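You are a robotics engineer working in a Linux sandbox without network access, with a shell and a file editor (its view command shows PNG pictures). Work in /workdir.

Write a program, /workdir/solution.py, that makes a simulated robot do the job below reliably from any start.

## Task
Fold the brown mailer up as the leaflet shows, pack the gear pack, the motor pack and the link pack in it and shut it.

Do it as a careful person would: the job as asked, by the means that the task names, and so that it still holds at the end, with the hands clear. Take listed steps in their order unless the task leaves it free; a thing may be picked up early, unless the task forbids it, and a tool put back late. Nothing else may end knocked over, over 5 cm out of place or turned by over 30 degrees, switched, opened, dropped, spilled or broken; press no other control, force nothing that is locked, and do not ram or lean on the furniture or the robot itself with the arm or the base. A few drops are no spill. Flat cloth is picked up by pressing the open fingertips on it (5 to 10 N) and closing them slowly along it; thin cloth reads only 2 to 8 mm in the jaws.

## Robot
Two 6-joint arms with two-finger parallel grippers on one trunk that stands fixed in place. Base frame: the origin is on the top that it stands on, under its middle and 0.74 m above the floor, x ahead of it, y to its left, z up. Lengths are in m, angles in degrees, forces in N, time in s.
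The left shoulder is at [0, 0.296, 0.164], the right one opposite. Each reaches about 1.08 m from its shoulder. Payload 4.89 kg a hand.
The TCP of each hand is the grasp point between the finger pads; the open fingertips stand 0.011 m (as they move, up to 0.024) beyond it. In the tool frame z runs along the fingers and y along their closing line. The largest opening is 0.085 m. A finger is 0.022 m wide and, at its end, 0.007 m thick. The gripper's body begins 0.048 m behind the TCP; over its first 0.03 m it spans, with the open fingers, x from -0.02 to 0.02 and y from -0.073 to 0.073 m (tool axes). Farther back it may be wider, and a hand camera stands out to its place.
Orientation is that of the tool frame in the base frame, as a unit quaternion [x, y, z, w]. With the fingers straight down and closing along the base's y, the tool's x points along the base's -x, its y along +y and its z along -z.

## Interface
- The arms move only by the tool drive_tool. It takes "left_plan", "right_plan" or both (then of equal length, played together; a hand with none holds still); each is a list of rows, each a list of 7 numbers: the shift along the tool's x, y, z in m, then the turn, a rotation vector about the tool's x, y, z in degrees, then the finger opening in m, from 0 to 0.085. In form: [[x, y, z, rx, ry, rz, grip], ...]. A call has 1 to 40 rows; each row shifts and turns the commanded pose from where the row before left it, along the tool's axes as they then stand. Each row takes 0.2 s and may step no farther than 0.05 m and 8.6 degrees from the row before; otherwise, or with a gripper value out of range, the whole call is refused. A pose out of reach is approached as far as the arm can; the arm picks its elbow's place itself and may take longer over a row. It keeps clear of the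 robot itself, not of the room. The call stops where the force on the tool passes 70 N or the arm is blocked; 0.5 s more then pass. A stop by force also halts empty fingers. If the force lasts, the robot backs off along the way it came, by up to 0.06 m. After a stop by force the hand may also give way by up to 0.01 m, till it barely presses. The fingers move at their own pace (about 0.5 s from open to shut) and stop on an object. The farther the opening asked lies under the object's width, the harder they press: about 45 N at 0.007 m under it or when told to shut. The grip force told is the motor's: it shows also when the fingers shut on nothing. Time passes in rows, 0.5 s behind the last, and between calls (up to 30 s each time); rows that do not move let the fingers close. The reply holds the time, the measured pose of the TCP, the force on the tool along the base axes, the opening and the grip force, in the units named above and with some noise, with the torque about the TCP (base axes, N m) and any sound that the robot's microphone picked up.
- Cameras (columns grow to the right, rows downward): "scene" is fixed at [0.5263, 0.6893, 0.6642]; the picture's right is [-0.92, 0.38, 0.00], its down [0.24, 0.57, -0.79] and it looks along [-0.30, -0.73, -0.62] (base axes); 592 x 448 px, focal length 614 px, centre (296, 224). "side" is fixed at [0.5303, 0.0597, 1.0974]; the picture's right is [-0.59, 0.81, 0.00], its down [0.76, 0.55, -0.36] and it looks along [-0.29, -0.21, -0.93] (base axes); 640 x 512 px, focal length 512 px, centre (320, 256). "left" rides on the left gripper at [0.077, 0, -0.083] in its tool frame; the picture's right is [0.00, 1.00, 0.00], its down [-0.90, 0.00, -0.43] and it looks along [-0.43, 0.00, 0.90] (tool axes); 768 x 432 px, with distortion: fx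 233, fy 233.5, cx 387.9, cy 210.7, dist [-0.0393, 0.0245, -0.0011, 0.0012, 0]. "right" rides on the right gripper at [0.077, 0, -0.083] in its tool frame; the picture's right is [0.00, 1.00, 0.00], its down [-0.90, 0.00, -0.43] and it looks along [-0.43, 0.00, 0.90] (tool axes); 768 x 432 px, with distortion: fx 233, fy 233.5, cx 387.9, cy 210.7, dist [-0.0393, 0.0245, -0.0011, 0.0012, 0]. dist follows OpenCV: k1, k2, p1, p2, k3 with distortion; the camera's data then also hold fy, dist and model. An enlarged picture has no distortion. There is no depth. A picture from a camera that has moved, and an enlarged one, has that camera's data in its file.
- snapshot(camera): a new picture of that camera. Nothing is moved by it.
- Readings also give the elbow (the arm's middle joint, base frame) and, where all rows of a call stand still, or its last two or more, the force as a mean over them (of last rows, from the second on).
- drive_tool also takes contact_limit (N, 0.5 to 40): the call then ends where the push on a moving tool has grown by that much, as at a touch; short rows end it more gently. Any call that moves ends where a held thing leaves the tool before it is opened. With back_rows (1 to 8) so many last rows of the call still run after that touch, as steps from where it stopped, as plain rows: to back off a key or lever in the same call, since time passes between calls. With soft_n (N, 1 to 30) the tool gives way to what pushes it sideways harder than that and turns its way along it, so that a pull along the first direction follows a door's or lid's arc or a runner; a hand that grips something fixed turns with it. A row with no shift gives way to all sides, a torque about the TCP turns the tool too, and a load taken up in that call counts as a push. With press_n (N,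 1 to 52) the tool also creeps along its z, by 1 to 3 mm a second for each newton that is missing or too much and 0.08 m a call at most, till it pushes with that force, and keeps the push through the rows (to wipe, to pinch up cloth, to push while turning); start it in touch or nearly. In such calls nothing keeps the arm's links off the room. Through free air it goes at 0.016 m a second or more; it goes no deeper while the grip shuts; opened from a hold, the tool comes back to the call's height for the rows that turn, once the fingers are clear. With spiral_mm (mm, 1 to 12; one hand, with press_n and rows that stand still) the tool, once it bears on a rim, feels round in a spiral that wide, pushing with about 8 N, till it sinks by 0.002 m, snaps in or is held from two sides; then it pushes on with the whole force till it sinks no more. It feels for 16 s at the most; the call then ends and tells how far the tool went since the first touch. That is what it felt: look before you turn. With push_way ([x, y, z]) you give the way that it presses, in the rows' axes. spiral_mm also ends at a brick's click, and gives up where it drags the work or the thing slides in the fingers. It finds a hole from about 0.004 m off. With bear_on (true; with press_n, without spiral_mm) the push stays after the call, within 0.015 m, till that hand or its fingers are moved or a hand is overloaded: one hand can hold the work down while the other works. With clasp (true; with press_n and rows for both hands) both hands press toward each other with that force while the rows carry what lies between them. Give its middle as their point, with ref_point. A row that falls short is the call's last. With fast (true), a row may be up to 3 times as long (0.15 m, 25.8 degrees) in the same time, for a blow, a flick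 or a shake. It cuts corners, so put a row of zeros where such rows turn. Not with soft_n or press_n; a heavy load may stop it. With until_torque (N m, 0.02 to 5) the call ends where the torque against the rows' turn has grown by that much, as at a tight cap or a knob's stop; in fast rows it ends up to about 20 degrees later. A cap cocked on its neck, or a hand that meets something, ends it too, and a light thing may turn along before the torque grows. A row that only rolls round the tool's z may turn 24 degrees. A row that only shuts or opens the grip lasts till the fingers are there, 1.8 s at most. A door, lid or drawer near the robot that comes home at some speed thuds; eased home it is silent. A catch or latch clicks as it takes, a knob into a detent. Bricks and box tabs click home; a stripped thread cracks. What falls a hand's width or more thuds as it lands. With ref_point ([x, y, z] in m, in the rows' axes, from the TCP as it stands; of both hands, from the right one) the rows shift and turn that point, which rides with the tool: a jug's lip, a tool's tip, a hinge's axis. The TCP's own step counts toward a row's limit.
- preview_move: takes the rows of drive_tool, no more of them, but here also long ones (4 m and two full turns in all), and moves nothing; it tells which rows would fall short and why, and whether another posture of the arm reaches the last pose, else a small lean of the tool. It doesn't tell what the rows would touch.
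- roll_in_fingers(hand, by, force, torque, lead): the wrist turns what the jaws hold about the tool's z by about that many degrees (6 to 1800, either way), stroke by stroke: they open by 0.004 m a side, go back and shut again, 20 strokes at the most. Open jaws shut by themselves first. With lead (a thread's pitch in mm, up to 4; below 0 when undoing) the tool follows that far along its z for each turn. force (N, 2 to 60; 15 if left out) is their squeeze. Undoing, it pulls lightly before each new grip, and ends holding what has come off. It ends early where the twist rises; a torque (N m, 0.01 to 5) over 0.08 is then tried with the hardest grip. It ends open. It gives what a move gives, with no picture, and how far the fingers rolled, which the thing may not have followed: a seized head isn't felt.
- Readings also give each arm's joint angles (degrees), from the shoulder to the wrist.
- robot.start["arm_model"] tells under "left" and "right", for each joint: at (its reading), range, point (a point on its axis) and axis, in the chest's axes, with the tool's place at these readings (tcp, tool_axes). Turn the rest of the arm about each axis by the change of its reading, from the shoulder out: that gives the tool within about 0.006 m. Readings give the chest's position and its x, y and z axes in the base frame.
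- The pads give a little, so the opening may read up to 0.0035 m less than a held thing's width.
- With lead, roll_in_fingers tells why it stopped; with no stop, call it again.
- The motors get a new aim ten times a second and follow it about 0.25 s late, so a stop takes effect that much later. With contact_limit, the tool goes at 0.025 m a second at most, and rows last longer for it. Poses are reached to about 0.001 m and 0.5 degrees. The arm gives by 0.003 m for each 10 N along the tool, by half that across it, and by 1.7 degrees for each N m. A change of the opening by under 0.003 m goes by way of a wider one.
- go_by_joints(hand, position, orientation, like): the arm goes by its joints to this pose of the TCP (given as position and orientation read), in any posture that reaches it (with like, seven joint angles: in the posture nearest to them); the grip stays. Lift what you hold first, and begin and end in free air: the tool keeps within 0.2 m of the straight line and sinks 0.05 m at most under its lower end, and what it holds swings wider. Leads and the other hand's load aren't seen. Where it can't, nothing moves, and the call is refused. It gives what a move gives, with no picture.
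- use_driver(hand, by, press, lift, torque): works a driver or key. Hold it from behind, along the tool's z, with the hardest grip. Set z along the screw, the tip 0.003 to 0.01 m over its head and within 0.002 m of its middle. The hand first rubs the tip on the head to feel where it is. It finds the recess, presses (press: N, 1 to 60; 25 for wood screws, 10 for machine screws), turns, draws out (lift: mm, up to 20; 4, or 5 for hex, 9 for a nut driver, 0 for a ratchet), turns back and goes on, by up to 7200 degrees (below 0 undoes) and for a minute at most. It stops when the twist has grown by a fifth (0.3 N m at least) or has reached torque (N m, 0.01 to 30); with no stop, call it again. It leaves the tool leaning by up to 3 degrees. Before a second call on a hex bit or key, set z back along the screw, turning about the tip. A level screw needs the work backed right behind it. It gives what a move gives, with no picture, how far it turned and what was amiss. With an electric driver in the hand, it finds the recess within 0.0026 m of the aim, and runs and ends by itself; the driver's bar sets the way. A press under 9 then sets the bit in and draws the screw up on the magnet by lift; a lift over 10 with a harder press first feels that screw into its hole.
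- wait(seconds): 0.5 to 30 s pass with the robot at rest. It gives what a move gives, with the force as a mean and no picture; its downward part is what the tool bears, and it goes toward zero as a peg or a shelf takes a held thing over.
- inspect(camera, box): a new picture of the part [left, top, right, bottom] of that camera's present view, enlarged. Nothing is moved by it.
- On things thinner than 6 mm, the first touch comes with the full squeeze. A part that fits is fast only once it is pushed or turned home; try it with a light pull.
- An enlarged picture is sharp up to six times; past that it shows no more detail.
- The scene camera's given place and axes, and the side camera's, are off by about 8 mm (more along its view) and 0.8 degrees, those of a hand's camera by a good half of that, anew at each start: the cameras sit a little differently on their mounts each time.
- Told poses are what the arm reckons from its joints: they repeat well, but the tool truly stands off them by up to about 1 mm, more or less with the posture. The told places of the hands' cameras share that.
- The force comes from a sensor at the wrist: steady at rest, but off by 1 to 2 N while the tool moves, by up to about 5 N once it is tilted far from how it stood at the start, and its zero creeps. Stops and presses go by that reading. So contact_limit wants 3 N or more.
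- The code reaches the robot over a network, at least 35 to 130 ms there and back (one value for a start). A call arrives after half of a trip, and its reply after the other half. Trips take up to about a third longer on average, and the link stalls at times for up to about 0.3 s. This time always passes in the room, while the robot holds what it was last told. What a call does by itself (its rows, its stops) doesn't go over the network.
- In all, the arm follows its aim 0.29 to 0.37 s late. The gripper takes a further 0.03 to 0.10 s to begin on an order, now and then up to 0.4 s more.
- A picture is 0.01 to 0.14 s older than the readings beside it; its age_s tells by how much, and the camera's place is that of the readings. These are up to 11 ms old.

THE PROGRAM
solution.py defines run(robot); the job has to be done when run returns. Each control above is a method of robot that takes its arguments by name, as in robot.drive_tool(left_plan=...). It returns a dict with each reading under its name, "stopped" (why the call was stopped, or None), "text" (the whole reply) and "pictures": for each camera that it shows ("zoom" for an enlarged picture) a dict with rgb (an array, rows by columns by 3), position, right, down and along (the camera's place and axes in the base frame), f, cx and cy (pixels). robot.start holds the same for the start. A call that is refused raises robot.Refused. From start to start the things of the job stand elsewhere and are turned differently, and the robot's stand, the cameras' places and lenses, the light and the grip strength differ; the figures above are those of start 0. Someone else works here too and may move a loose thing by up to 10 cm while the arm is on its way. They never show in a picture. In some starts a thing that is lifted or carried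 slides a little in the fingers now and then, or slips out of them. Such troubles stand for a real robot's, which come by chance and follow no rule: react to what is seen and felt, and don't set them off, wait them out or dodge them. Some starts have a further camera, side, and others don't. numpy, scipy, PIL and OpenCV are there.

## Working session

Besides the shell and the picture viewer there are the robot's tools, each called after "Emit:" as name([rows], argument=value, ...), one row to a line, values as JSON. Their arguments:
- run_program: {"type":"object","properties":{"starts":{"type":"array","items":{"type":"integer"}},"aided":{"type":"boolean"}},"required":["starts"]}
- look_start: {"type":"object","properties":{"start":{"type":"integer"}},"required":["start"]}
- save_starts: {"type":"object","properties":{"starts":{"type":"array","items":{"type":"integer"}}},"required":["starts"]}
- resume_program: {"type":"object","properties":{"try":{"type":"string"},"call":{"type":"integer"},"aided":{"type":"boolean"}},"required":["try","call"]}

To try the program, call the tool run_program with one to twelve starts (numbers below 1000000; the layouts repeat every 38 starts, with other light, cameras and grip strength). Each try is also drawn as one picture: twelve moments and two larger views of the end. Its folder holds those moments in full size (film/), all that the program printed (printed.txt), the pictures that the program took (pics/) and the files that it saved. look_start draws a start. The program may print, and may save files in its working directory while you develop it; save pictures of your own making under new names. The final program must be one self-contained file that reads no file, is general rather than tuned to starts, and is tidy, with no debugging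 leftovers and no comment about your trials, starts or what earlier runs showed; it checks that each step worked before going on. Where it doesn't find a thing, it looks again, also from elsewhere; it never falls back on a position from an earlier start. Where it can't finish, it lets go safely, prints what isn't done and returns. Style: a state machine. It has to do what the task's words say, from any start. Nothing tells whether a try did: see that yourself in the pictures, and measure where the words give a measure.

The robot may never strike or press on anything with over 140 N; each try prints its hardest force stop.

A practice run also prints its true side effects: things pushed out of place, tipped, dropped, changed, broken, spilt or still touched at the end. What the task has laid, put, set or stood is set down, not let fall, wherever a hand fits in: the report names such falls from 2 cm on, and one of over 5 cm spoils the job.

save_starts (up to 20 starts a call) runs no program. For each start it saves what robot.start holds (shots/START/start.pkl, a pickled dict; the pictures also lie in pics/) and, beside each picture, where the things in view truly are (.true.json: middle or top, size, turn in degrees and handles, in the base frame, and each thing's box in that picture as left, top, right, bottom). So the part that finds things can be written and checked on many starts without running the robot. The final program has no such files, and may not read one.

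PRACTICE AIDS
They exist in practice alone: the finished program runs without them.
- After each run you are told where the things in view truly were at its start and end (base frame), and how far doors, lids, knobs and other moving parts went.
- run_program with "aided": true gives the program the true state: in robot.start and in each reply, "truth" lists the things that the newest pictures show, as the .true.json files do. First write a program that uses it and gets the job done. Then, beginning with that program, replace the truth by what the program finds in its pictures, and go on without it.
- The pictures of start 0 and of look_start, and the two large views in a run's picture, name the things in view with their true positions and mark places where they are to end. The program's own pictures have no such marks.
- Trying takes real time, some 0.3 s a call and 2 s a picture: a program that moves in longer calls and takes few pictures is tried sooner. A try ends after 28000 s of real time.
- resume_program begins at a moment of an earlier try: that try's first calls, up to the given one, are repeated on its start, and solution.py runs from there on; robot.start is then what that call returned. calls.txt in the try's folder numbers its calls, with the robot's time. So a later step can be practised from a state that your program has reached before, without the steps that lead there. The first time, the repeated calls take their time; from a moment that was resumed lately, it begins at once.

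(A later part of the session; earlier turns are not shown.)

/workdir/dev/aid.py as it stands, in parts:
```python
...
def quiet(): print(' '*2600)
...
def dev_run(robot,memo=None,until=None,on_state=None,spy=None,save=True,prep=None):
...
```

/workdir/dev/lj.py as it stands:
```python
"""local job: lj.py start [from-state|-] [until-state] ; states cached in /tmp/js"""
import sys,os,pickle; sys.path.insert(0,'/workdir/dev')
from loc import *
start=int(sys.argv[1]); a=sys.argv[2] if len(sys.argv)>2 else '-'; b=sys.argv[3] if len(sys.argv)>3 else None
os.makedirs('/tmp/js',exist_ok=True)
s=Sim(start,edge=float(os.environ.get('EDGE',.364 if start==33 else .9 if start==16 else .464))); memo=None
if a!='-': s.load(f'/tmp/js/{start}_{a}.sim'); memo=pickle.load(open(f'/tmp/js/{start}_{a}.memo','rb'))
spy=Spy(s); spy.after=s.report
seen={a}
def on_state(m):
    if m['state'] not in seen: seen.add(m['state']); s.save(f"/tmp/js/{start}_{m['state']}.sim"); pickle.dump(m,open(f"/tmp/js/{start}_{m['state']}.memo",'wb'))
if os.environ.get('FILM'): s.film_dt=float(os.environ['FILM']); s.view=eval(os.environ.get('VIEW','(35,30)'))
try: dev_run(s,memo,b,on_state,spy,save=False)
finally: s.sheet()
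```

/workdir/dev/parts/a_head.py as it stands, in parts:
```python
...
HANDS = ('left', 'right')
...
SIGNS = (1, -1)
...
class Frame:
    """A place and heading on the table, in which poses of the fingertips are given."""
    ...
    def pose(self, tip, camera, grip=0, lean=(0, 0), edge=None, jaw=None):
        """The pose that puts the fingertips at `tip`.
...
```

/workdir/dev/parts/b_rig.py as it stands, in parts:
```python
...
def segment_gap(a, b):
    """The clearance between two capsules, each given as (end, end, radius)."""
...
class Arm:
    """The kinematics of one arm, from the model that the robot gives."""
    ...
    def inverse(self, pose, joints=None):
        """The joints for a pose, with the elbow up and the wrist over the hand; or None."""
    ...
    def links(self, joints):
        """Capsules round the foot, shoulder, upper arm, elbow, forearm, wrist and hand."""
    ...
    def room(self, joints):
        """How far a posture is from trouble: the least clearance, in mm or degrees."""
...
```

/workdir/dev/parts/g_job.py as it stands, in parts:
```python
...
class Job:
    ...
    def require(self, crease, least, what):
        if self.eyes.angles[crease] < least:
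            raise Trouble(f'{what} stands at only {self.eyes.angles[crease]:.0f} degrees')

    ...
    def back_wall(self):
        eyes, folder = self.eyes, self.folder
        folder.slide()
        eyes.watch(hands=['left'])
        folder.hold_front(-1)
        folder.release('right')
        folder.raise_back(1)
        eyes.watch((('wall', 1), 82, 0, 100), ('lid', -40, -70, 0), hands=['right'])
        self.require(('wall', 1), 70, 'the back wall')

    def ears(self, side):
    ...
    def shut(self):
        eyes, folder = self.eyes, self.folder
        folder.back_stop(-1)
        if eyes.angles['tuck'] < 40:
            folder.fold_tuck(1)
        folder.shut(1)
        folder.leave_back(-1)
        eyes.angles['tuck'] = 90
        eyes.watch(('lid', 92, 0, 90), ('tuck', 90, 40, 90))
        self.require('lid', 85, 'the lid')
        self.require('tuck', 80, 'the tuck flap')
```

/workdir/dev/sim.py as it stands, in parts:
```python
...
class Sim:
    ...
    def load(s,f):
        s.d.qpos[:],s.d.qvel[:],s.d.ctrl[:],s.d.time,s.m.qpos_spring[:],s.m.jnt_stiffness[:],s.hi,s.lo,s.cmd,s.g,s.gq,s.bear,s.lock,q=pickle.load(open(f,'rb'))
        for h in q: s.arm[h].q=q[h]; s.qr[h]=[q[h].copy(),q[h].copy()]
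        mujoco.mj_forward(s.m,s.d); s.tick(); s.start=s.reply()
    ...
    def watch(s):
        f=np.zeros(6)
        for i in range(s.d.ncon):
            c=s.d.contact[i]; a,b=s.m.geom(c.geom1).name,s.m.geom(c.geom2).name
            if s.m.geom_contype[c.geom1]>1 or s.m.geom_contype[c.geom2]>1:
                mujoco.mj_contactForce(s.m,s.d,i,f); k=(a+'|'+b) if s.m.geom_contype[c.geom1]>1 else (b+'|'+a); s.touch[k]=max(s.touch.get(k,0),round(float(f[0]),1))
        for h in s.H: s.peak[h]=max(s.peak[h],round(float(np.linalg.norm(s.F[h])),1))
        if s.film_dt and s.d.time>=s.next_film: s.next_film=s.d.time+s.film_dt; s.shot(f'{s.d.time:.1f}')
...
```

```bash
cd /workdir && python3 - <<'E'
f='dev/parts/g_job.py'; s=open(f).read()
s=s.replace("""        eyes.watch((('wall', 1), 82, 0, 100), ('lid', -40, -70, 0), hands=['right'])
""","""        eyes.watch((('wall', 1), 82, 0, 100), ('lid', -40, -70, 0),
                   *[(('ear', side, 1), -40, -60, 10) for side in SIGNS], hands=['right'])
""").replace("self.require('lid', 85, 'the lid')","self.require('lid', 80, 'the lid')").replace("self.require('tuck', 80,","self.require('tuck', 75,")
open(f,'w').write(s)
E
cat > dev/e4.py <<'E'
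def run(robot):
    try: dev_run(robot)
    finally: quiet()
E
dev/build dev/e4.py
mkdir -p /tmp/scan; (for k in 0 1; do (for s in $(seq $k 2 37); do OMP_NUM_THREADS=1 timeout 400 python3 dev/lj.py $s - RIGHT_WING > /tmp/scan/$s.txt 2>&1; done) & done) > /dev/null 2>&1 &
echo started
```

```text
1638 solution.py
started
```

Emit:
run_program(starts=[6,19,34,0], aided=true)

```text
start 6: the program ran to its end; ended at 450 s after 240 calls; force stops 0; side effects: none; picture: runs/025_start6/film.png
truly, at the start (base frame, m): brown mailer middle [0.34, -0.075, 0.002], turned 85.0 degrees; gear pack middle [0.234, -0.441, 0.008], turned -88.0 degrees; brown mailer inside top [0.336, -0.074, 0.003], turned 85.0 degrees; motor pack middle [0.138, 0.247, 0.009], turned -72.0 degrees; link pack middle [0.317, 0.303, 0.008], turned 161.0 degrees; brown mailer left front ear middle [0.43, -0.218, 0.002], turned to -0.0 degrees (shut 90.0, open 0.0); brown mailer right front ear middle [0.454, 0.051, 0.002], turned to -0.0 degrees (shut 90.0, open 0.0); brown mailer right inner wall middle [0.361, 0.149, 0.002], turned to 0.0 degrees (shut 90.0, open 0.0); brown mailer front wall middle [0.443, -0.084, 0.002], turned to 0.0 degrees (shut 90.0, open 0.0); brown mailer right wall top middle [0.357, 0.109, 0.002], turned to 0.0 degrees (shut 90.0, open 0.0); brown mailer left inner wall middle [0.32, -0.298, 0.002], turned to 0.0 degrees (shut 90.0, open 0.0); brown mailer left wall top middle [0.324, -0.259, 0.002], turned to 0.0 degrees (shut 90.0, open 0.0); brown mailer left outer wall middle [0.328, -0.219, 0.002], turned to 0.0 degrees (shut 90.0, open 0.0); brown mailer right outer wall middle [0.353, 0.07, 0.002], turned to -0.0 degrees (shut 90.0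, open 0.0)
truly, at the end (base frame, m): brown mailer middle [0.329, -0.004, 0.002], turned -90.0 degrees; gear pack middle [0.234, -0.441, 0.008], turned -88.0 degrees; brown mailer inside top [0.333, -0.004, 0.003], turned -90.0 degrees; motor pack middle [0.138, 0.247, 0.009], turned -72.0 degrees; link pack middle [0.4, 0.4, 0.008], turned -1.0 degrees; brown mailer right wall top middle [0.33, -0.109, 0.075], turned to 90.8 degrees (shut 90.0, open 0.0); brown mailer right front ear middle [0.294, -0.109, 0.036], turned to 89.6 degrees (shut 90.0, open 0.0); brown mailer right outer wall middle [0.33, -0.112, 0.038], turned to 89.6 degrees (shut 90.0, open 0.0); brown mailer right lid wing middle [0.453, -0.127, 0.117], turned to 0.1 degrees (shut 90.0, open 0.0); brown mailer right inner wall middle [0.33, -0.105, 0.038], turned to 88.6 degrees (shut 90.0, open 0.0); brown mailer right back ear middle [0.37, -0.109, 0.039], turned to 89.6 degrees (shut 90.0, open 0.0); brown mailer left lid wing middle [0.451, 0.122, 0.117], turned to 0.2 degrees (shut 90.0, open 0.0); brown mailer left wall top middle [0.329, 0.101, 0.074], turned to 93.5 degrees (shut 90.0, open 0.0); brown mailer left back ear middle [0.368, 0.102, 0.039], turned to 89.6 degrees (shut 90.0, open 0.0); brown mailer left outer wall middle [0.329, 0.105, 0.038], turned to 89.7 degrees (shut 90.0, open 0.0); brown mailer front wall middle [0.264, -0.004, 0.038], turned to 91.0 degrees (shut 90.0, open 0.0)
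truly, parts that move: brown mailer left front ear turns from 90 (shut) to 0 (open) degrees: -0 at the start, -76 to 150.9 on the way, 89.6 at the end; brown mailer right front ear turns from 90 (shut) to 0 (open) degrees: -0 at the start, -76 to 148.8 on the way, 89.6 at the end; brown mailer right inner wall turns from 90 (shut) to 0 (open) degrees: 0 at the start, -0.5 to 120.6 on the way, 88.6 at the end; brown mailer front wall turns from 90 (shut) to 0 (open) degrees: 0 at the start, 0 to 160.7 on the way, 91 at the end; brown mailer right wall top turns from 90 (shut) to 0 (open) degrees: 0 at the start, 0 to 91.8 on the way, 90.8 at the end; brown mailer left inner wall turns from 90 (shut) to 0 (open) degrees: 0 at the start, -0.2 to 109.3 on the way, 85.9 at the end; brown mailer left wall top turns from 90 (shut) to 0 (open) degrees: 0 at the start, 0 to 93.5 on the way, 93.5 at the end; brown mailer left outer wall turns from 90 (shut) to 0 (open) degrees: 0 at the start, -0.1 to 90.4 on the way, 89.7 at the end

start 19: the program ran to its end; ended at 397 s after 225 calls; force stops 0; side effects: none; picture: runs/025_start19/film.png
truly, at the start (base frame, m): brown mailer middle [0.294, 0.0, 0.002], turned 101.0 degrees; gear pack middle [0.261, -0.406, 0.008], turned 73.0 degrees; brown mailer inside top [0.29, -0.001, 0.003], turned 101.0 degrees; motor pack middle [0.108, 0.204, 0.009], turned 45.0 degrees; link pack middle [0.272, 0.443, 0.008], turned 160.0 degrees; brown mailer left front ear middle [0.42, -0.113, 0.002], turned to -0.0 degrees (shut 90.0, open 0.0); brown mailer front wall middle [0.395, 0.02, 0.002], turned to 0.0 degrees (shut 90.0, open 0.0); brown mailer right front ear middle [0.368, 0.152, 0.002], turned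 to -0.0 degrees (shut 90.0, open 0.0); brown mailer left outer wall middle [0.322, -0.143, 0.002], turned to 0.0 degrees (shut 90.0, open 0.0); brown mailer left wall top middle [0.33, -0.182, 0.002], turned to 0.0 degrees (shut 90.0, open 0.0); brown mailer left inner wall middle [0.338, -0.22, 0.002], turned to 0.0 degrees (shut 90.0, open 0.0); brown mailer right inner wall middle [0.251, 0.22, 0.002], turned to 0.0 degrees (shut 90.0, open 0.0); brown mailer right wall top middle [0.258, 0.181, 0.002], turned to 0.0 degrees (shut 90.0, open 0.0); brown mailer right outer wall middle [0.266, 0.142, 0.002], turned to -0.0 degrees (shut 90.0, open 0.0)
truly, at the end (base frame, m): brown mailer middle [0.336, -0.003, 0.002], turned -89.0 degrees; gear pack middle [0.344, -0.061, 0.011], turned 1.0 degrees; brown mailer inside top [0.34, -0.003, 0.003], turned -89.0 degrees; motor pack middle [0.108, 0.204, 0.009], turned 45.0 degrees; link pack middle [0.272, 0.443, 0.008], turned 160.0 degrees; brown mailer right wall top middle [0.338, -0.108, 0.074], turned to 92.8 degrees (shut 90.0, open 0.0); brown mailer left wall top middle [0.334, 0.103, 0.074], turned to 94.3 degrees (shut 90.0, open 0.0); brown mailer left lid wing middle [0.452, 0.124, 0.116], turned to 0.1 degrees (shut 90.0, open 0.0); brown mailer right lid wing middle [0.457, -0.125, 0.116], turned to 0.2 degrees (shut 90.0, open 0.0); brown mailer right outer wall middle [0.338, -0.111, 0.038], turned to 89.6 degrees (shut 90.0, open 0.0); brown mailer left outer wall middle [0.334, 0.106, 0.038], turned to 89.7 degrees (shut 90.0, open 0.0); brown mailer right front ear middle [0.302, -0.108, 0.036], turned to 89.6 degrees (shut 90.0, open 0.0); brown mailer left front ear middle [0.298, 0.102, 0.036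], turned to 89.6 degrees (shut 90.0, open 0.0); brown mailer right inner wall middle [0.338, -0.104, 0.038], turned to 86.7 degrees (shut 90.0, open 0.0); brown mailer left inner wall middle [0.334, 0.099, 0.038], turned to 85.1 degrees (shut 90.0, open 0.0); brown mailer left back ear middle [0.371, 0.103, 0.037], turned to 89.6 degrees (shut 90.0, open 0.0)
truly, parts that move: brown mailer left front ear turns from 90 (shut) to 0 (open) degrees: -0 at the start, -75.2 to 150 on the way, 89.6 at the end; brown mailer front wall turns from 90 (shut) to 0 (open) degrees: 0 at the start, 0 to 160.5 on the way, 90.5 at the end; brown mailer right front ear turns from 90 (shut) to 0 (open) degrees: -0 at the start, -75.2 to 151.1 on the way, 89.6 at the end; brown mailer left outer wall turns from 90 (shut) to 0 (open) degrees: 0 at the start, -0.1 to 90.4 on the way, 89.7 at the end; brown mailer left wall top turns from 90 (shut) to 0 (open) degrees: 0 at the start, 0 to 99 on the way, 94.3 at the end; brown mailer left inner wall turns from 90 (shut) to 0 (open) degrees: 0 at the start, -0.4 to 109.3 on the way, 85.1 at the end; brown mailer right inner wall turns from 90 (shut) to 0 (open) degrees: 0 at the start, -0.1 to 120.1 on the way, 86.7 at the end; brown mailer right wall top turns from 90 (shut) to 0 (open) degrees: 0 at the start, 0 to 93.8 on the way, 92.8 at the end

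start 34: the program ran to its end; ended at 383 s after 212 calls; force stops 0; side effects: none; picture: runs/025_start34/film.png
truly, at the start (base frame, m): brown mailer middle [0.26, -0.001, 0.002], turned 99.0 degrees; gear pack middle [0.228, -0.367, 0.008], turned 108.0 degrees; brown mailer inside top [0.256, -0.002, 0.003], turned 99.0 degrees; motor pack middle [0.28, 0.397, 0.009], turned -139.0 degrees; link pack middle [0.035, 0.277, 0.008], turned -103.0 degrees; brown mailer left front ear middle [0.382, -0.118, 0.002], turned to -0.0 degrees (shut 90.0, open 0.0); brown mailer front wall middle [0.361, 0.016, 0.002], turned to 0.0 degrees (shut 90.0, open 0.0); brown mailer left outer wall middle [0.283, -0.144, 0.002], turned to 0.0 degrees (shut 90.0, open 0.0); brown mailer left wall top middle [0.289, -0.183, 0.002], turned to 0.0 degrees (shut 90.0, open 0.0); brown mailer left inner wall middle [0.296, -0.222, 0.002], turned to 0.0 degrees (shut 90.0, open 0.0); brown mailer right front ear middle [0.338, 0.149, 0.002], turned to -0.0 degrees (shut 90.0, open 0.0)
truly, at the end (base frame, m): brown mailer middle [0.329, 0.001, 0.002], turned -90.0 degrees; gear pack middle [0.228, -0.367, 0.008], turned 108.0 degrees; brown mailer inside top [0.333, 0.001, 0.003], turned -90.0 degrees; motor pack middle [0.28, 0.397, 0.009], turned -139.0 degrees; link pack middle [0.035, 0.277, 0.008], turned -103.0 degrees; brown mailer right wall top middle [0.33, -0.104, 0.075], turned to 90.0 degrees (shut 90.0, open 0.0); brown mailer left wall top middle [0.328, 0.107, 0.074], turned to 93.8 degrees (shut 90.0, open 0.0); brown mailer left lid wing middle [0.451, 0.127, 0.117], turned to 0.1 degrees (shut 90.0, open 0.0); brown mailer right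 lid wing middle [0.452, -0.123, 0.117], turned to 0.2 degrees (shut 90.0, open 0.0); brown mailer right outer wall middle [0.33, -0.107, 0.038], turned to 89.6 degrees (shut 90.0, open 0.0); brown mailer right front ear middle [0.294, -0.104, 0.036], turned to 89.6 degrees (shut 90.0, open 0.0); brown mailer left outer wall middle [0.328, 0.11, 0.038], turned to 89.6 degrees (shut 90.0, open 0.0); brown mailer left front ear middle [0.293, 0.106, 0.036], turned to 89.6 degrees (shut 90.0, open 0.0); brown mailer right inner wall middle [0.33, -0.1, 0.039], turned to 89.5 degrees (shut 90.0, open 0.0); brown mailer left inner wall middle [0.329, 0.103, 0.038], turned to 85.7 degrees (shut 90.0, open 0.0); brown mailer right back ear middle [0.369, -0.103, 0.039], turned to 89.6 degrees (shut 90.0, open 0.0)
truly, parts that move: brown mailer left front ear turns from 90 (shut) to 0 (open) degrees: -0 at the start, -76.1 to 149.5 on the way, 89.6 at the end; brown mailer front wall turns from 90 (shut) to 0 (open) degrees: 0 at the start, 0 to 160.7 on the way, 91 at the end; brown mailer left outer wall turns from 90 (shut) to 0 (open) degrees: 0 at the start, -0.1 to 90.4 on the way, 89.6 at the end; brown mailer left wall top turns from 90 (shut) to 0 (open) degrees: 0 at the start, 0 to 93.8 on the way, 93.8 at the end; brown mailer left inner wall turns from 90 (shut) to 0 (open) degrees: 0 at the start, -0.1 to 109.9 on the way, 85.7 at the end; brown mailer right front ear turns from 90 (shut) to 0 (open) degrees: -0 at the start, -76.1 to 151.2 on the way, 89.6 at the end; brown mailer right wall top turns from 90 (shut) to 0 (open) degrees: 0 at the start, 0 to 91 on the way, 90 at the end; brown mailer right inner wall turns from 90 (shut) to 0 (open) degrees: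 0 at the start, -0.2 to 119.8 on the way, 89.5 at the end

start 0: the program ran to its end; ended at 63 s after 51 calls; force stops 0; side effects: none; picture: runs/025_start0/film.png
truly, at the start (base frame, m): brown mailer middle [0.245, -0.135, 0.002], turned 128.0 degrees; gear pack middle [0.276, -0.502, 0.008], turned 122.0 degrees; brown mailer inside top [0.242, -0.138, 0.003], turned 128.0 degrees; motor pack middle [0.227, 0.138, 0.009], turned -25.0 degrees; link pack middle [0.197, 0.305, 0.008], turned 176.0 degrees; brown mailer front wall middle [0.326, -0.072, 0.002], turned to 0.0 degrees (shut 90.0, open 0.0); brown mailer left front ear middle [0.408, -0.179, 0.002], turned to -0.0 degrees (shut 90.0, open 0.0); brown mailer right front ear middle [0.242, 0.034, 0.002], turned to -0.0 degrees (shut 90.0, open 0.0); brown mailer left inner wall middle [0.382, -0.312, 0.002], turned to 0.0 degrees (shut 90.0, open 0.0); brown mailer left outer wall middle [0.334, -0.25, 0.002], turned to 0.0 degrees (shut 90.0, open 0.0); brown mailer left wall top middle [0.358, -0.281, 0.002], turned to 0.0 degrees (shut 90.0, open 0.0)
truly, at the end (base frame, m): brown mailer middle [0.245, -0.135, 0.002], turned 128.0 degrees; gear pack middle [0.276, -0.502, 0.008], turned 122.0 degrees; brown mailer inside top [0.242, -0.138, 0.003], turned 128.0 degrees; motor pack middle [0.4, 0.4, 0.009], turned 180.0 degrees; link pack middle [0.197, 0.305, 0.008], turned 176.0 degrees; brown mailer back wall middle [0.163, -0.198, 0.002], turned to -0.0 degrees (shut 90.0, open 0.0); brown mailer left back ear middle [0.247, -0.304, 0.002], turned to 0.0 degrees (shut 90.0, open 0.0); brown mailer left outer wall middle [0.334, -0.25, 0.002], turned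 to 0.0 degrees (shut 90.0, open 0.0); brown mailer right front ear middle [0.242, 0.034, 0.002], turned to 0.0 degrees (shut 90.0, open 0.0); brown mailer left wall top middle [0.358, -0.281, 0.002], turned to -0.0 degrees (shut 90.0, open 0.0); brown mailer lid middle [0.083, -0.261, 0.002], turned to 0.0 degrees (shut 90.0, open 0.0); brown mailer left lid wing middle [0.159, -0.359, 0.002], turned to 0.0 degrees (shut 90.0, open 0.0); brown mailer front wall middle [0.326, -0.072, 0.002], turned to 0.0 degrees (shut 90.0, open 0.0); brown mailer left front ear middle [0.408, -0.179, 0.002], turned to 0.0 degrees (shut 90.0, open 0.0); brown mailer left inner wall middle [0.382, -0.312, 0.002], turned to -0.0 degrees (shut 90.0, open 0.0); brown mailer right back ear middle [0.082, -0.091, 0.002], turned to 0.0 degrees (shut 90.0, open 0.0)
truly, parts that move: brown mailer front wall turns from 90 (shut) to 0 (open) degrees: 0 at the start, 0 to 0 on the way, 0 at the end; brown mailer left front ear turns from 90 (shut) to 0 (open) degrees: -0 at the start, -0 to -0 on the way, 0 at the end; brown mailer right front ear turns from 90 (shut) to 0 (open) degrees: -0 at the start, -0 to -0 on the way, 0 at the end; brown mailer left inner wall turns from 90 (shut) to 0 (open) degrees: 0 at the start, 0 to 0 on the way, -0 at the end; brown mailer left outer wall turns from 90 (shut) to 0 (open) degrees: 0 at the start, 0 to 0 on the way, 0 at the end; brown mailer left wall top turns from 90 (shut) to 0 (open) degrees: 0 at the start, 0 to 0 on the way, -0 at the end; brown mailer left back ear turns from 90 (shut) to 0 (open) degrees: 0 at the start, 0 to 0 on the way, 0 at the end; brown mailer back wall turns from 90 (shut) to 0 (open) degrees: -0 at the start, -0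 to -0 on the way, -0 at the end
```

```bash
cd /workdir; W=170 dev/p 4 | grep -E "==|SEE|Trouble|Error|END|Not done" | cut -c1-170
```

```text
== /workdir/runs/025_start0/
== SURVEY 0
== FRONT_WALL 9
   SEE (244,-135,127.8) q=0.89 err(0.2,0.5,-0.2)
Trouble with raising the front wall: the holding hand does not bear on the card
   SEE (244,-135,127.8) q=0.89 err(0.2,0.5,-0.2)
Trouble with raising the front wall: stopped in row 4 (right hand): the arm was blocked (upper arm on something outside); the commanded pose is now the measured one
   SEE (245,-135,127.8) q=0.92 err(0.1,0.2,-0.2) LBE=-3/0
== FRONT_WALL 38
   SEE (245,-135,127.8) q=0.89 err(0.2,0.2,-0.2) LBE=-4/0
Trouble with raising the front wall: the holding hand does not bear on the card
   SEE (245,-135,127.8) q=0.89 err(0.2,0.2,-0.2) LBE=-4/0
Trouble with raising the front wall: stopped in row 4 (right hand): the arm was blocked (upper arm on something outside); the commanded pose is now the measured one
Not done: raising the front wall, raising the back wall, folding the right ears in, folding the left ears in, raising the left side wall, raising the right side wall, rol
END brown(245,-135,2,128,0) gear (276,-502,8,122,0) motor(400,400,9,180,0) link (197,305,8,176,0)
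== /workdir/runs/025_start19/
== SURVEY 0
== FRONT_WALL 9
   SEE (294,-0,101.3) q=0.96 err(-0.3,-0.2,0.3)
   SEE (294,0,101.4) q=0.94 err(0.3,-0.0,0.4) FW=91/92 RFE=-41/-40 LFE=-44/-40
== BACK_WALL 31
   SEE (325,0,270.1) q=0.92 err(-0.1,0.3,0.1)
   SEE (327,1,270.4) q=0.97 err(-0.5,-0.4,0.4) BW=81/83 L=-42/-45 RBE=-45/-42 RLW=-3/0 LBE=-40/-42
== RIGHT_EARS 52
   SEE (327,1,270.4) q=0.91 err(0.4,-0.6,0.4) RBE=85/85 RFE=85/88
== LEFT_EARS 71
   SEE (328,1,270.5) q=0.96 err(0.1,0.1,0.5) RFE=85/88 LBE=84/85 LFE=85/87
== LEFT_OUTER 89
   SEE (328,1,270.4) q=0.89 err(-0.3,0.3,0.4) RFE=84/88 LOW=44/46 LWT=12/7 LIW=23/21
== RIGHT_OUTER 112
   SEE (328,1,270.4) q=0.80 err(0.2,-0.6,0.4) RFE=84/88 ROW=44/46 RWT=10/7 RIW=23/20 LOW=43/46 LWT=15/7
== RIGHT_INNER 136
   SEE (334,0,270.9) q=0.88 err(0.8,-0.0,-0.1) RBE=86/90 ROW=90/90 RIW=90/87 LWT=11/7 LIW=16/20
== LEFT_INNER 160
   SEE (335,-0,271.0) q=0.79 err(-0.6,-0.1,-0.0) RBE=85/90 RFE=86/90 RIW=90/87 LBE=86/90 LFE=86/90 LOW=90/90 LWT=90/94 LIW=90/85
== GEAR 182
   SEE (336,-3,271.2) q=0.78 err(-0.5,-0.3,0.2) RBE=84/90 RFE=85/90 RIW=90/87 LBE=85/90 LFE=85/90 LWT=90/94 LIW=90/85
Trouble with packing the gear pack: there is no way to move the gear pack
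   SEE (336,-3,271.1) q=0.76 err(-0.4,-0.4,0.1) RBE=84/90 RFE=86/90 RIW=90/87 LBE=85/90 LFE=85/90 LWT=90/94 LIW=90/85
== GEAR 207
Trouble with packing the gear pack: there is no way to move the gear pack
   SEE (336,-3,271.1) q=0.76 err(-0.1,-0.3,0.1) RBE=85/90 RFE=86/90 RIW=90/87 LBE=84/90 LFE=85/90 LWT=90/94 LIW=90/85
== GEAR 214
Trouble with packing the gear pack: there is no way to move the gear pack
   SEE (336,-3,271.1) q=0.74 err(-0.3,-0.4,0.1) RBE=85/90 RFE=86/90 RIW=90/87 LBE=85/90 LFE=86/90 LWT=90/94 LIW=90/85
== GEAR 221
Trouble with packing the gear pack: there is no way to move the gear pack
Not done: packing the gear pack, packing the link pack, packing the motor pack, folding the right wing in, folding the left wing in, tucking the lid in
END brown(336,-3,2,-89,0) gear (344,-61,11,1,0) motor(108,204,9,45,0) link (272,443,8,160,0) LFE=90 FW=90 RFE=90 LOW=90 LWT=94 LIW=85 RIW=87 RWT=93 ROW=90 LBE=90 RBE=90 B
== /workdir/runs/025_start34/
== SURVEY 0
== FRONT_WALL 9
   SEE (259,-0,99.3) q=1.00 err(0.7,0.8,0.3)
   SEE (259,0,99.5) q=0.94 err(1.2,0.6,0.5) FW=91/92 RFE=-42/-41 LFE=-39/-41
== BACK_WALL 37
   SEE (325,1,270.3) q=0.94 err(-0.4,-0.5,0.3)
   SEE (326,2,270.5) q=0.95 err(-0.5,-0.6,0.5) BW=78/81 L=-42/-45 RBE=-48/-42 LBE=-40/-42 LFE=-37/-41
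== RIGHT_EARS 58
   SEE (327,1,270.5) q=0.90 err(-0.2,-0.3,0.5) RBE=84/85 RFE=85/88 LFE=-36/-41
== LEFT_EARS 77
   SEE (327,1,270.5) q=0.94 err(-0.5,0.1,0.5) LBE=84/84 LFE=85/87
== LEFT_OUTER 95
   SEE (327,1,270.6) q=0.85 err(-0.2,-1.0,0.6) LOW=44/46 LIW=24/21
== RIGHT_OUTER 118
   SEE (327,1,270.6) q=0.83 err(-0.4,-0.7,0.6) ROW=46/46 RIW=23/21 LWT=13/8
== RIGHT_INNER 141
   SEE (328,2,270.8) q=0.73 err(-0.6,-0.7,-0.2) RBE=83/90 ROW=90/90 LWT=15/7
== LEFT_INNER 164
   SEE (328,2,270.5) q=0.80 err(-1.4,-0.9,0.5) RBE=82/90 RFE=86/90 LBE=84/90 LFE=87/90 LOW=90/90 LWT=90/94 LIW=90/86
== GEAR 187
Trouble with packing the gear pack: there is no way to move the gear pack
   SEE (328,2,270.5) q=0.77 err(-1.1,-0.8,0.5) RBE=80/90 RFE=85/90 LBE=82/90 LFE=86/90 LWT=90/94 LIW=90/86
== GEAR 194
Trouble with packing the gear pack: there is no way to move the gear pack
   SEE (328,2,270.6) q=0.79 err(-1.0,-0.8,0.6) RBE=81/90 RFE=86/90 LBE=82/90 LFE=86/90 LWT=90/94 LIW=90/86
== GEAR 201
Trouble with packing the gear pack: there is no way to move the gear pack
   SEE (328,2,270.5) q=0.79 err(-1.0,-0.8,0.5) RBE=81/90 RFE=85/90 LBE=82/90 LFE=86/90 LWT=90/94 LIW=90/86
== GEAR 208
Trouble with packing the gear pack: there is no way to move the gear pack
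Not done: packing the gear pack, packing the link pack, packing the motor pack, folding the right wing in, folding the left wing in, tucking the lid in
END brown(329,1,2,-90,0) gear (228,-367,8,108,0) motor(280,397,9,-139,0) link (35,277,8,-103,0) LFE=90 FW=91 LOW=90 LWT=94 LIW=86 RFE=90 RWT=90 RIW=90 ROW=90 LBE=90 RBE=9
== /workdir/runs/025_start6/
== SURVEY 0
== FRONT_WALL 9
   SEE (340,-75,84.9) q=0.95 err(-0.2,-0.1,-0.1)
   SEE (340,-74,85.2) q=0.92 err(-0.4,0.2,0.2) FW=92/92 RFE=-44/-41 LFE=-43/-41
== BACK_WALL 50
   SEE (325,-3,269.8) q=0.93 err(0.6,-0.1,-0.2)
   SEE (326,-2,270.4) q=0.99 err(-0.1,-0.5,0.4) BW=80/83 L=-43/-45 RBE=-46/-42 LBE=-40/-42 LFE=-37/-41
== RIGHT_EARS 71
   SEE (327,-3,270.4) q=0.92 err(0.8,-0.2,0.4) RBE=89/86 RFE=85/86
== LEFT_EARS 90
   SEE (328,-2,270.5) q=0.96 err(0.4,-0.3,0.5) LBE=85/85 LFE=85/88
== LEFT_OUTER 108
   SEE (328,-3,270.5) q=0.88 err(0.6,-0.3,0.5) LOW=44/46 LIW=24/21
== RIGHT_OUTER 131
   SEE (328,-3,270.4) q=0.82 err(0.6,-0.3,0.4) ROW=45/46 RIW=25/21 LWT=10/7
== RIGHT_INNER 154
   SEE (327,-3,270.5) q=0.76 err(0.8,-0.7,0.5) RBE=83/90 RFE=86/90 ROW=90/90 LWT=13/7 LIW=25/20
== LEFT_INNER 179
   SEE (329,-5,270.5) q=0.81 err(0.6,-0.2,0.5) RBE=82/90 RFE=86/90 LBE=84/90 LFE=86/90 LOW=90/90 LWT=90/94 LIW=90/86
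== GEAR 203
Trouble with packing the gear pack: the right hand fell short of its aim
   SEE (329,-5,270.5) q=0.79 err(0.7,-0.2,0.5) RBE=82/90 RFE=85/90 LBE=82/90 LFE=86/90 LWT=90/94 LIW=90/86
== GEAR 213
Trouble with packing the gear pack: the right hand fell short of its aim
   SEE (329,-5,270.5) q=0.80 err(0.8,-0.3,0.5) RBE=82/90 RFE=86/90 LBE=82/90 LFE=86/90 LWT=90/94 LIW=90/86
== GEAR 223
Trouble with packing the gear pack: the right hand fell short of its aim
   SEE (329,-5,270.5) q=0.78 err(0.5,-0.3,0.5) TF=2/-1 RBE=82/90 RFE=86/90 LBE=82/90 LFE=85/90 LWT=90/94 LIW=90/86
== GEAR 233
Trouble with packing the gear pack: the right hand fell short of its aim
Not done: packing the gear pack, packing the link pack, packing the motor pack, folding the right wing in, folding the left wing in, tucking the lid in
END brown(329,-4,2,-90,0) gear (234,-441,8,-88,0) motor(138,247,9,-72,0) link (400,400,8,-1,0) LFE=90 RFE=90 RIW=89 FW=91 RWT=91 LIW=86 LWT=94 LOW=90 ROW=90 LBE=90 RBE=90
```

```bash
cd /tmp/scan; for s in $(ls | sed 's/.txt//' | sort -n); do echo "$s: $(grep -E '^==' $s.txt | tail -1) | $(grep -E 'Trouble|Error' $s.txt | sort | uniq -c | cut -c1-130 | tr '\n' ';' | sed 's/  */ /g; s/Trouble with //g')"; done
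```

```text
0: == RIGHT_WING 251 | 
1: == RIGHT_WING 238 | 
2: == RIGHT_WING 238 | 
3: == RIGHT_WING 239 | 
4: == RIGHT_WING 251 | 
5: == RIGHT_WING 238 | 
6: == RIGHT_WING 251 | 
7: == RIGHT_WING 225 | 
8: == RIGHT_WING 264 | 
9: == RIGHT_WING 238 | 
10: == RIGHT_WING 252 | 
11: == RIGHT_WING 251 | 
12: == RIGHT_WING 264 | 
13: == RIGHT_WING 239 | 
14: == RIGHT_WING 239 | 
15: == RIGHT_WING 225 | 
16: == FRONT_WALL 61 |  4 raising the front wall: a pose is out of reach;
17: == MOTOR 257 |  4 packing the motor pack: there is no way to move the motor pack;
18: == RIGHT_WING 252 | 
19: == RIGHT_WING 225 | 
20: == RIGHT_WING 251 | 
21: == RIGHT_WING 239 | 
22: == RIGHT_WING 251 | 
23: == RIGHT_WING 251 | 
24: == RIGHT_WING 251 | 
25: == FRONT_WALL 95 |  4 raising the front wall: the finger did not get under the rim;
26: == RIGHT_WING 251 | 
27: == RIGHT_WING 238 | 
28: == RIGHT_WING 251 | 
29: == RIGHT_WING 264 | 
30: == RIGHT_WING 251 | 
31: == RIGHT_WING 251 | 
32: == RIGHT_WING 225 | 
33: == RIGHT_WING 251 | 
34: == GEAR 201 |  4 packing the gear pack: there is no way to move the gear pack;
35: == RIGHT_WING 252 | 
36: == RIGHT_WING 252 | 
37: == RIGHT_WING 265 | 
```

```bash
cd /workdir; sed 's/ *$//' runs/025_start0/printed.txt | cut -c1-200 | sed -n 1,36p; echo ....; sed 's/ *$//' runs/025_start6/printed.txt | cut -c1-160 | grep -A8 "== GEAR 203"; echo ....; sed 's/ *$//' runs/025_start19/printed.txt | cut -c1-160 | grep -A20 "== GEAR 182"
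```

```text
== SURVEY 0
1 4s look_from L(173.6,-370.7,279.9) F(-0,-0,0) w85 R(-188.9,-87.7,280.5) F(-0,0,-0) w85   | brown(245,-135,2,128,0) gear (276,-502,8,122,0) motor(227,138,9,-25,0) link (197,305,8,176,0)
4 6s look_from L(222.7,-243.4,250.2) F(1,-0,0) w85 R(-77.4,-9.6,250.5) F(-0,0,0) w85   |
7 8s look_from L(203.5,-267.6,219.6) F(0,-0,-0) w85 R(-95.9,-33.7,220.2) F(0,1,0) w85   |
== FRONT_WALL 9
10 11s approach R(-314.1,61.5,260.3) F(0,0,-0) w85   |
11 12s approach L(226.8,-154.1,107.7) F(0,0,0) w85   |
13 14s pick L(226.2,-154.1,34.3) F(0,-0,0) w64   |
14 16s pick L(226.1,-154.2,5.0) F(0,0,0) w64   |
15 17s pick L(226.1,-154.2,1.1) F(0,-0,0) w44   |
16 19s pick L(226.5,-153.8,96.4) F(0,1,-0) w44   | motor(227,139,104,-25,0)
17 26s put L(326.2,-452.1,95.7) F(0,-0,-1) w44   | motor(400,401,103,180,0)
18 28s set_down L(326.0,-451.8,27.4) F(-0,-0,-0) w44   | motor(400,400,35,180,0)
19 31s set_down L(325.9,-451.6,1.3) F(-0,-0,1) w44 TOUCH  | motor(400,400,9,180,0)
20 32s set_down L(325.9,-451.6,4.1) F(1,-0,0) w58   |
21 34s put L(326.4,-451.6,99.8) F(0,-1,-0) w58   |
23 38s look_from L(184.4,-177.0,219.8) F(-0,0,-1) w85 R(-98.1,45.7,219.6) F(-0,1,-0) w85   |
   SEE (244,-135,127.8) q=0.89 err(0.2,0.5,-0.2)
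26 40s hold_down R(-48.3,68.5,33.6) F(-1,-0,-0) w85   |
27 41s hold_down R(-48.6,68.0,5.8) F(-0,-0,-0) w85   |
28 42s hold_down R(-48.5,67.8,4.0) F(-0,1,4) w85   |
Trouble with raising the front wall: the holding hand does not bear on the card
29 43s release L(184.4,-176.9,220.0) F(0,-0,0) w85 stopped in row 1 (right hand): the arm was blocked (hand on something outside); the comman  |
30 44s release R(-48.6,67.4,3.9) F(-0,-0,2) w85 stopped in row 1 (right hand): the arm was blocked (hand on something outside); the comman  |
31 46s look_from L(185.1,-177.0,219.7) F(0,-0,-0) w85 R(-58.0,55.9,146.1) F(0,0,-0) w85 stopped in row 4 (right hand): the arm was blocked (upper arm on something outside); the c  |
   SEE (244,-135,127.8) q=0.89 err(0.2,0.5,-0.2)
Trouble with raising the front wall: stopped in row 4 (right hand): the arm was blocked (upper arm on something outside); the commanded pose is now the measured one
32 47s release L(185.1,-177.1,219.7) F(1,-0,-0) w85   |
33 48s let_go L(185.0,-176.4,230.3) F(0,-0,-0) w85   |
34 48s release R(-57.8,56.0,146.2) F(0,0,-1) w85   |
35 50s let_go R(-58.0,56.1,209.3) F(-0,0,-0) w85   |
36 51s look_from L(185.8,-175.9,219.8) F(0,-0,0) w85 R(-98.6,45.0,220.0) F(-0,0,-1) w85   |
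   SEE (245,-135,127.8) q=0.92 err(0.1,0.2,-0.2) LBE=-3/0
== FRONT_WALL 38
39 52s look_from L(185.9,-175.9,219.9) F(0,-0,0) w85 R(-98.7,45.1,220.1) F(0,0,-1) w85   |
   SEE (245,-135,127.8) q=0.89 err(0.2,0.2,-0.2) LBE=-4/0
....
== GEAR 203
204 408s approach L(-422.8,61.2,261.1) F(0,0,-0) w85   |
205 410s approach R(356.1,-72.3,161.8) F(2,-1,0) w85   |
206 411s approach R(356.1,-72.2,161.9) F(2,-0,1) w85   |
Trouble with packing the gear pack: the right hand fell short of its aim
207 412s release L(-422.6,61.1,261.2) F(1,0,-0) w85   |
208 413s let_go L(-422.6,61.1,271.6) F(-0,-0,-0) w85   |
209 414s release R(356.1,-72.1,161.9) F(2,-1,1) w85   |
210 415s let_go R(356.1,-72.0,210.2) F(2,-0,-0) w85   |
....
== GEAR 182
183 348s approach R(420.1,47.4,261.0) F(0,0,-0) w85   | FW=90
184 352s approach L(383.4,-74.6,106.8) F(0,0,0) w85   |
186 354s pick L(397.7,-79.7,39.6) F(0,0,0) w75   |
187 355s pick L(403.4,-82.0,12.2) F(1,0,0) w75   |
188 357s pick L(405.1,-82.4,7.6) F(0,1,0) w55   | gear (260,-406,8,72,0)
189 359s pick L(385.5,-76.1,98.2) F(0,1,-1) w55   | gear (266,-386,99,72,0)
190 364s stow L(56.2,4.3,112.0) F(1,0,0) w55   | gear (343,-57,112,1,17)
191 365s set_down L(56.5,4.5,42.9) F(1,0,-0) w55   | gear (343,-58,43,1,17)
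192 368s set_down L(56.6,5.1,19.0) F(0,-0,2) w55 TOUCH  | gear (343,-58,19,1,17) L=-57
193 370s set_down L(53.3,4.0,20.7) F(0,-0,1) w63   | brown(336,-3,2,-89,0) gear (344,-61,11,1,0) L=-55
194 372s stow L(54.1,4.2,130.7) F(0,-0,0) w63   | L=-50
195 374s look_from L(-183.3,-29.2,220.0) F(-0,-0,1) w85 R(176.8,-34.7,219.9) F(1,0,0) w85   |
   SEE (336,-3,271.2) q=0.78 err(-0.5,-0.3,0.2) RBE=84/90 RFE=85/90 RIW=90/87 LBE=85/90 LFE=85/90 LWT=90/94 LIW=90/85
198 377s look_from L(-333.0,-0.6,259.9) F(0,0,-0) w85 R(326.9,-12.4,260.5) F(1,-0,0) w85   |
Trouble with packing the gear pack: there is no way to move the gear pack
201 378s release L(-332.9,-0.6,259.9) F(-0,0,0) w85   |
202 379s let_go L(-333.1,-0.7,269.9) F(0,0,0) w85   |
203 380s release R(326.9,-12.4,260.6) F(0,1,0) w85   |
204 381s let_go R(326.9,-12.7,270.1) F(1,0,-0) w85   |
205 383s look_from L(-181.5,-27.4,219.1) F(-0,0,0) w85 R(178.7,-33.1,219.2) F(0,-0,-0) w85   |
```

View /workdir/runs/025_start0/film.png

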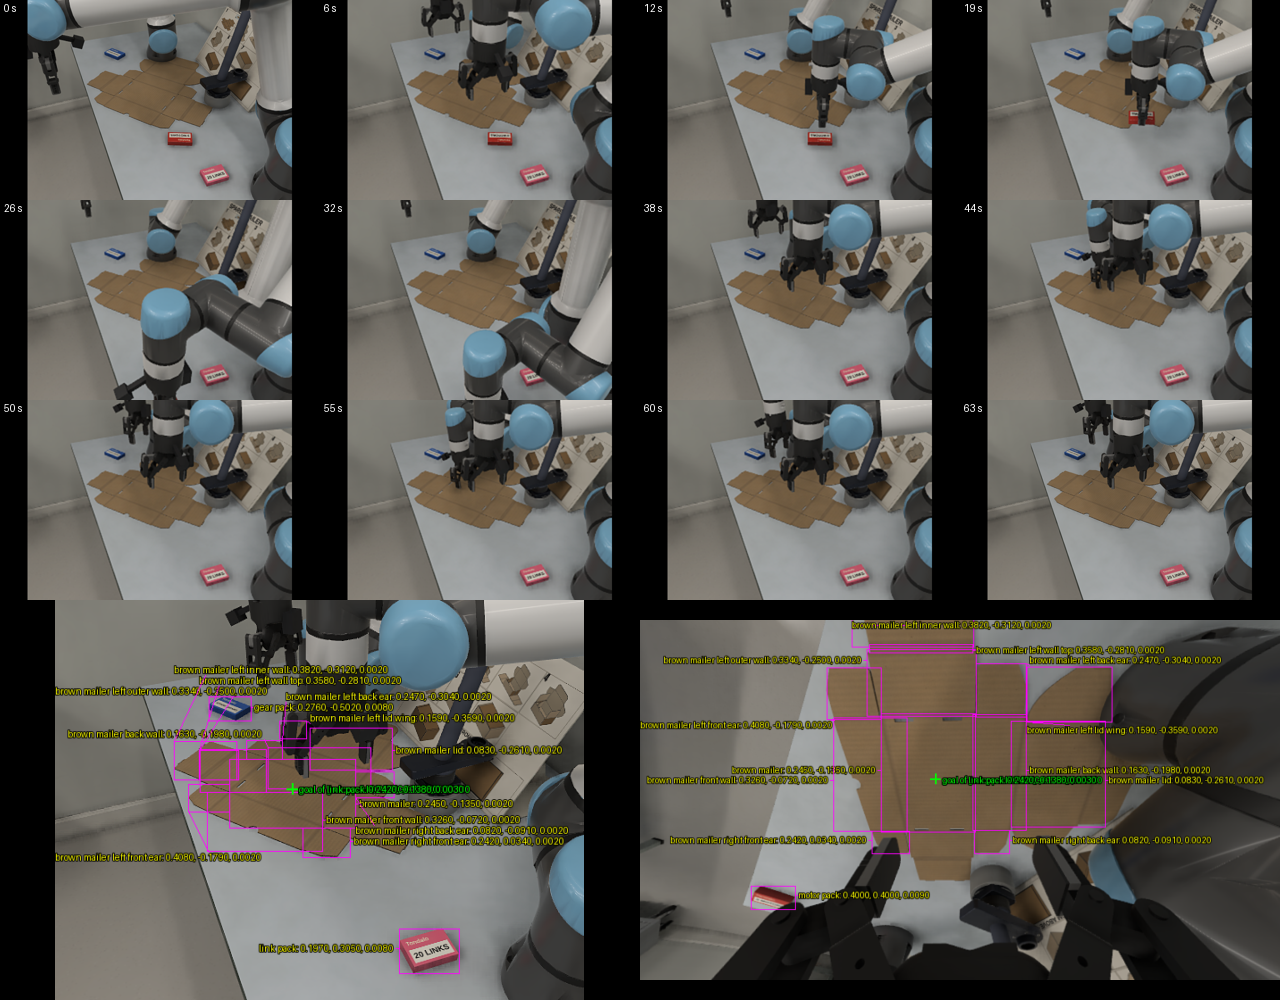

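```bash
cd /workdir && sed -n 26,32p runs/025_start0/calls.txt | cut -c1-260; sed -n 84,112p dev/sim.py; cd /tmp/scan; for s in $(ls | sed 's/.txt//' | sort -n); do echo "$s: $(grep -h -o "WARN.*" $s.txt | python3 -c "
import sys
w={}
for l in sys.stdin:
    for k,v in eval(l[5:]).items(): w[k]=min(w.get(k,999),v)
print({k:v for k,v in w.items() if 'table' not in k})")"; done
```

```text
26 40.3 s drive_tool
27 41.4 s drive_tool
28 42.4 s drive_tool
29 43.2 s drive_tool
30 43.8 s drive_tool
31 45.9 s drive_tool
32 46.8 s drive_tool
            t,Q,P,A=s.fk(q); e=np.r_[p-t,Rot.from_matrix(R@Q.T).as_rotvec()]
            if np.abs(e).max()<1e-4: break
            J=np.vstack([np.cross(A,t-P).T,A.T]); d=np.degrees(J.T@np.linalg.solve(J@J.T+1e-5*np.eye(6),e)); q+=d*min(1,20/np.abs(d).max())
        return q,np.abs(e).max()
    def caps(s,q):
        t,R,P,A=s.fk(q); u=P[1]-P[0]; u/=np.linalg.norm(u); off=np.linalg.norm(P[1]-P[0]); w=P[4]-P[3]; w/=np.linalg.norm(w); v=P[5]-P[4]; v=v-R[:,2]*(v@R[:,2]); c5=P[4]+v; v/=np.linalg.norm(v)
        e=P[2]+u*(off-(P[2]-P[0])@u)
        return {'base':(P[0]*[1,1,0],P[0],.07),'sh':(P[0],P[1]+u*.015,.06),'upper':(P[1],e,.05),'elb':(e+u*.015,P[2],.06),'fore':(P[2],P[3],.042),'w1':(P[3]-w*.025,P[4],.042),'w2':(P[4]-v*.025,c5,.042),'w3':(c5-R[:,2]*.025,t-R[:,2]*.11,.042),'cam':(t+R@[.08,0,-.096],t+R@[.04,0,-.12],.02),'fing':(t+R@[0,-.04,-.06],t+R@[0,.04,-.06],.02)}
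def segd(a,b,c,d):
    u=b-a;v=d-c;w=a-c;A=u@u;B=u@v;C=v@v;D=u@w;E=v@w;den=A*C-B*B
    s=np.clip((B*E-C*D)/den,0,1) if den>1e-12 else 0.
    t=np.clip((B*s+E)/C,0,1); s=np.clip((B*t-D)/A,0,1); return np.linalg.norm(w+s*u-t*v)
MAST={'pole':(np.array([0,0,0.]),np.array([0,0,.8]),.025),'clamp':(np.array([-.05,0,.085]),np.array([.05,0,.085]),.03),'foot':(np.array([0,0,0.]),np.array([0,0,.02]),.05)}
def clearance(caps):
    out=[]
    if len(caps)==2:
        for a,A in caps['left'].items():
            for b,B in caps['right'].items():
                if a in('base','sh') and b in('base','sh'): continue
                out.append((segd(A[0],A[1],B[0],B[1])-A[2]-B[2],f'L{a}-R{b}'))
    for h,C in caps.items():
        for a in('fore','w1','w2','w3','cam','fing'):
            A=C[a]
            for b,B in MAST.items(): out.append((segd(A[0],A[1],B[0],B[1])-A[2]-B[2],f'{h} {a}-{b}'))
            if a in('w1','w2','fore'): out.append((min(A[0][2],A[1][2])-A[2],f'{h} {a}-table'))
            if a!='fore':
                for b in('base','sh','upper')+(('fore',) if a in('cam','fing','w3') else ()):
                    B=C[b]; out.append((segd(A[0],A[1],B[0],B[1])-A[2]-B[2],f'{h} {a}-{b}'))
    return min(out)
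0: {'right w2-upper': 19, 'right jump': 44, 'right cam-sh': 18}
1: {'right cam-sh': 19}
2: {'right cam-sh': 20}
3: {'right jump': 35, 'right cam-sh': 20}
4: {'right cam-sh': 19}
5: {'right cam-sh': 18}
6: {'right cam-sh': 19}
7: {'right cam-sh': 19}
8: {'right cam-sh': 19}
9: {'right cam-sh': 18}
10: {'right cam-sh': 19}
11: {'right cam-sh': 19}
12: {'right cam-sh': 19}
13: {'right cam-sh': 18}
14: {'right w2-upper': 24, 'right cam-sh': 18}
15: {'right cam-sh': 19}
16: {}
17: {'right cam-sh': 19}
18: {'right cam-sh': 18}
19: {'right cam-sh': 18}
20: {'right cam-sh': 19}
21: {'right cam-sh': 22}
22: {'right cam-sh': 17}
23: {'right cam-sh': 18}
24: {'right cam-sh': 19}
25: {}
26: {'right cam-sh': 19}
27: {'right cam-sh': 20}
28: {'right cam-sh': 18}
29: {'right cam-sh': 19}
30: {'right cam-sh': 18}
31: {'right cam-sh': 21}
32: {'right cam-sh': 19}
33: {'Lsh-Rcam': 24, 'right cam-clamp': 25, 'left cam-sh': 18, 'right cam-sh': -25, 'right w2-upper': 6}
34: {'right cam-sh': 19}
35: {'right cam-sh': 19}
36: {'right cam-sh': 21}
37: {'right cam-sh': 18}
```

```bash
cd /workdir && cat > /tmp/t1.py <<'E'
import sys; sys.path.insert(0,'/workdir/dev')
from vis import *
st=pickle.load(open('/workdir/shots/0/start.pkl','rb'))
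A={h:Arm(st['arm_model'][h],np.array(st['chest position'])) for h in HANDS}
N='foot sh upper elb fore w1 w2 w3 cam fing'.split()
def show(h,P,tag=''):
    a=A[h]; q=a.inverse(P); L=a.links(q)
    g=sorted((round(segment_gap(L[i],L[j])),N[i],N[j]) for i in range(5,10) for j in (0,1,2,4) if i-j>2)[:3]
    print(tag,q.round(),'elbow',L[3][0].round(),'room',round(a.room(q)),g)
B=Frame(245,-135,128)
show('right',B.pose((-60,66,3),-X,85,(-6,0),edge=-X),'hold0')
show('right',B.pose((-58,56,146),-X,85,(-6,0)),'up')
print(A['right'].limits.T, A['right'].points.round())
E
python3 /tmp/t1.py; ls runs/025_start0/ runs/025_start0/film runs/025_start0/pics | head -80 | tr '\n' ' '
```

```text
hold0 [  15.  -16.  159.  141.   84. -114.] elbow [ -90. -301.  573.] room 26 [(26, 'w2', 'upper'), (33, 'w2', 'sh'), (41, 'w1', 'foot')]
up [  13.  -35.  142.  104.   85. -115.] elbow [-215. -328.  511.] room 65 [(77, 'w3', 'fore'), (113, 'fing', 'sh'), (123, 'fing', 'upper')]
[[-170.  -95.    2.  -66. -170. -175.]
 [ 170.  112.  164.  273.  170.  175.]] [[  60. -420.  164.]
 [ 109. -291.  164.]
 [ 111. -432.  586.]
 [ 477. -571.  570.]
 [ 522. -452.  570.]
 [ 615. -487.  470.]]
runs/025_start0/: calls.txt film film.png log.pkl pics printed.txt solution.py  runs/025_start0/film: 00_0s.png 01_6s.png 02_12s.png 03_19s.png 04_26s.png 05_32s.png 06_38s.png 07_44s.png 08_50s.png 09_55s.png 10_60s.png 11_63s.png  runs/025_start0/pics: 000_left.json 000_left.png 000_right.json 000_right.png 000_scene.json 000_scene.png 000_side.json 000_side.png 002_left.json 002_left.png 003_right.json 003_right.png 006_left.json 006_left.png 007_right.json 007_right.png 009_left.json 009_left.png 010_right.json 010_right.png 014_left.json 014_left.png 027_left.json 027_left.png 030_left.json 030_left.png 031_right.json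 031_right.png 045_left.json 045_left.png 046_right.json 046_right.png 048_left.json 048_left.png 049_right.json 049_right.png 
```

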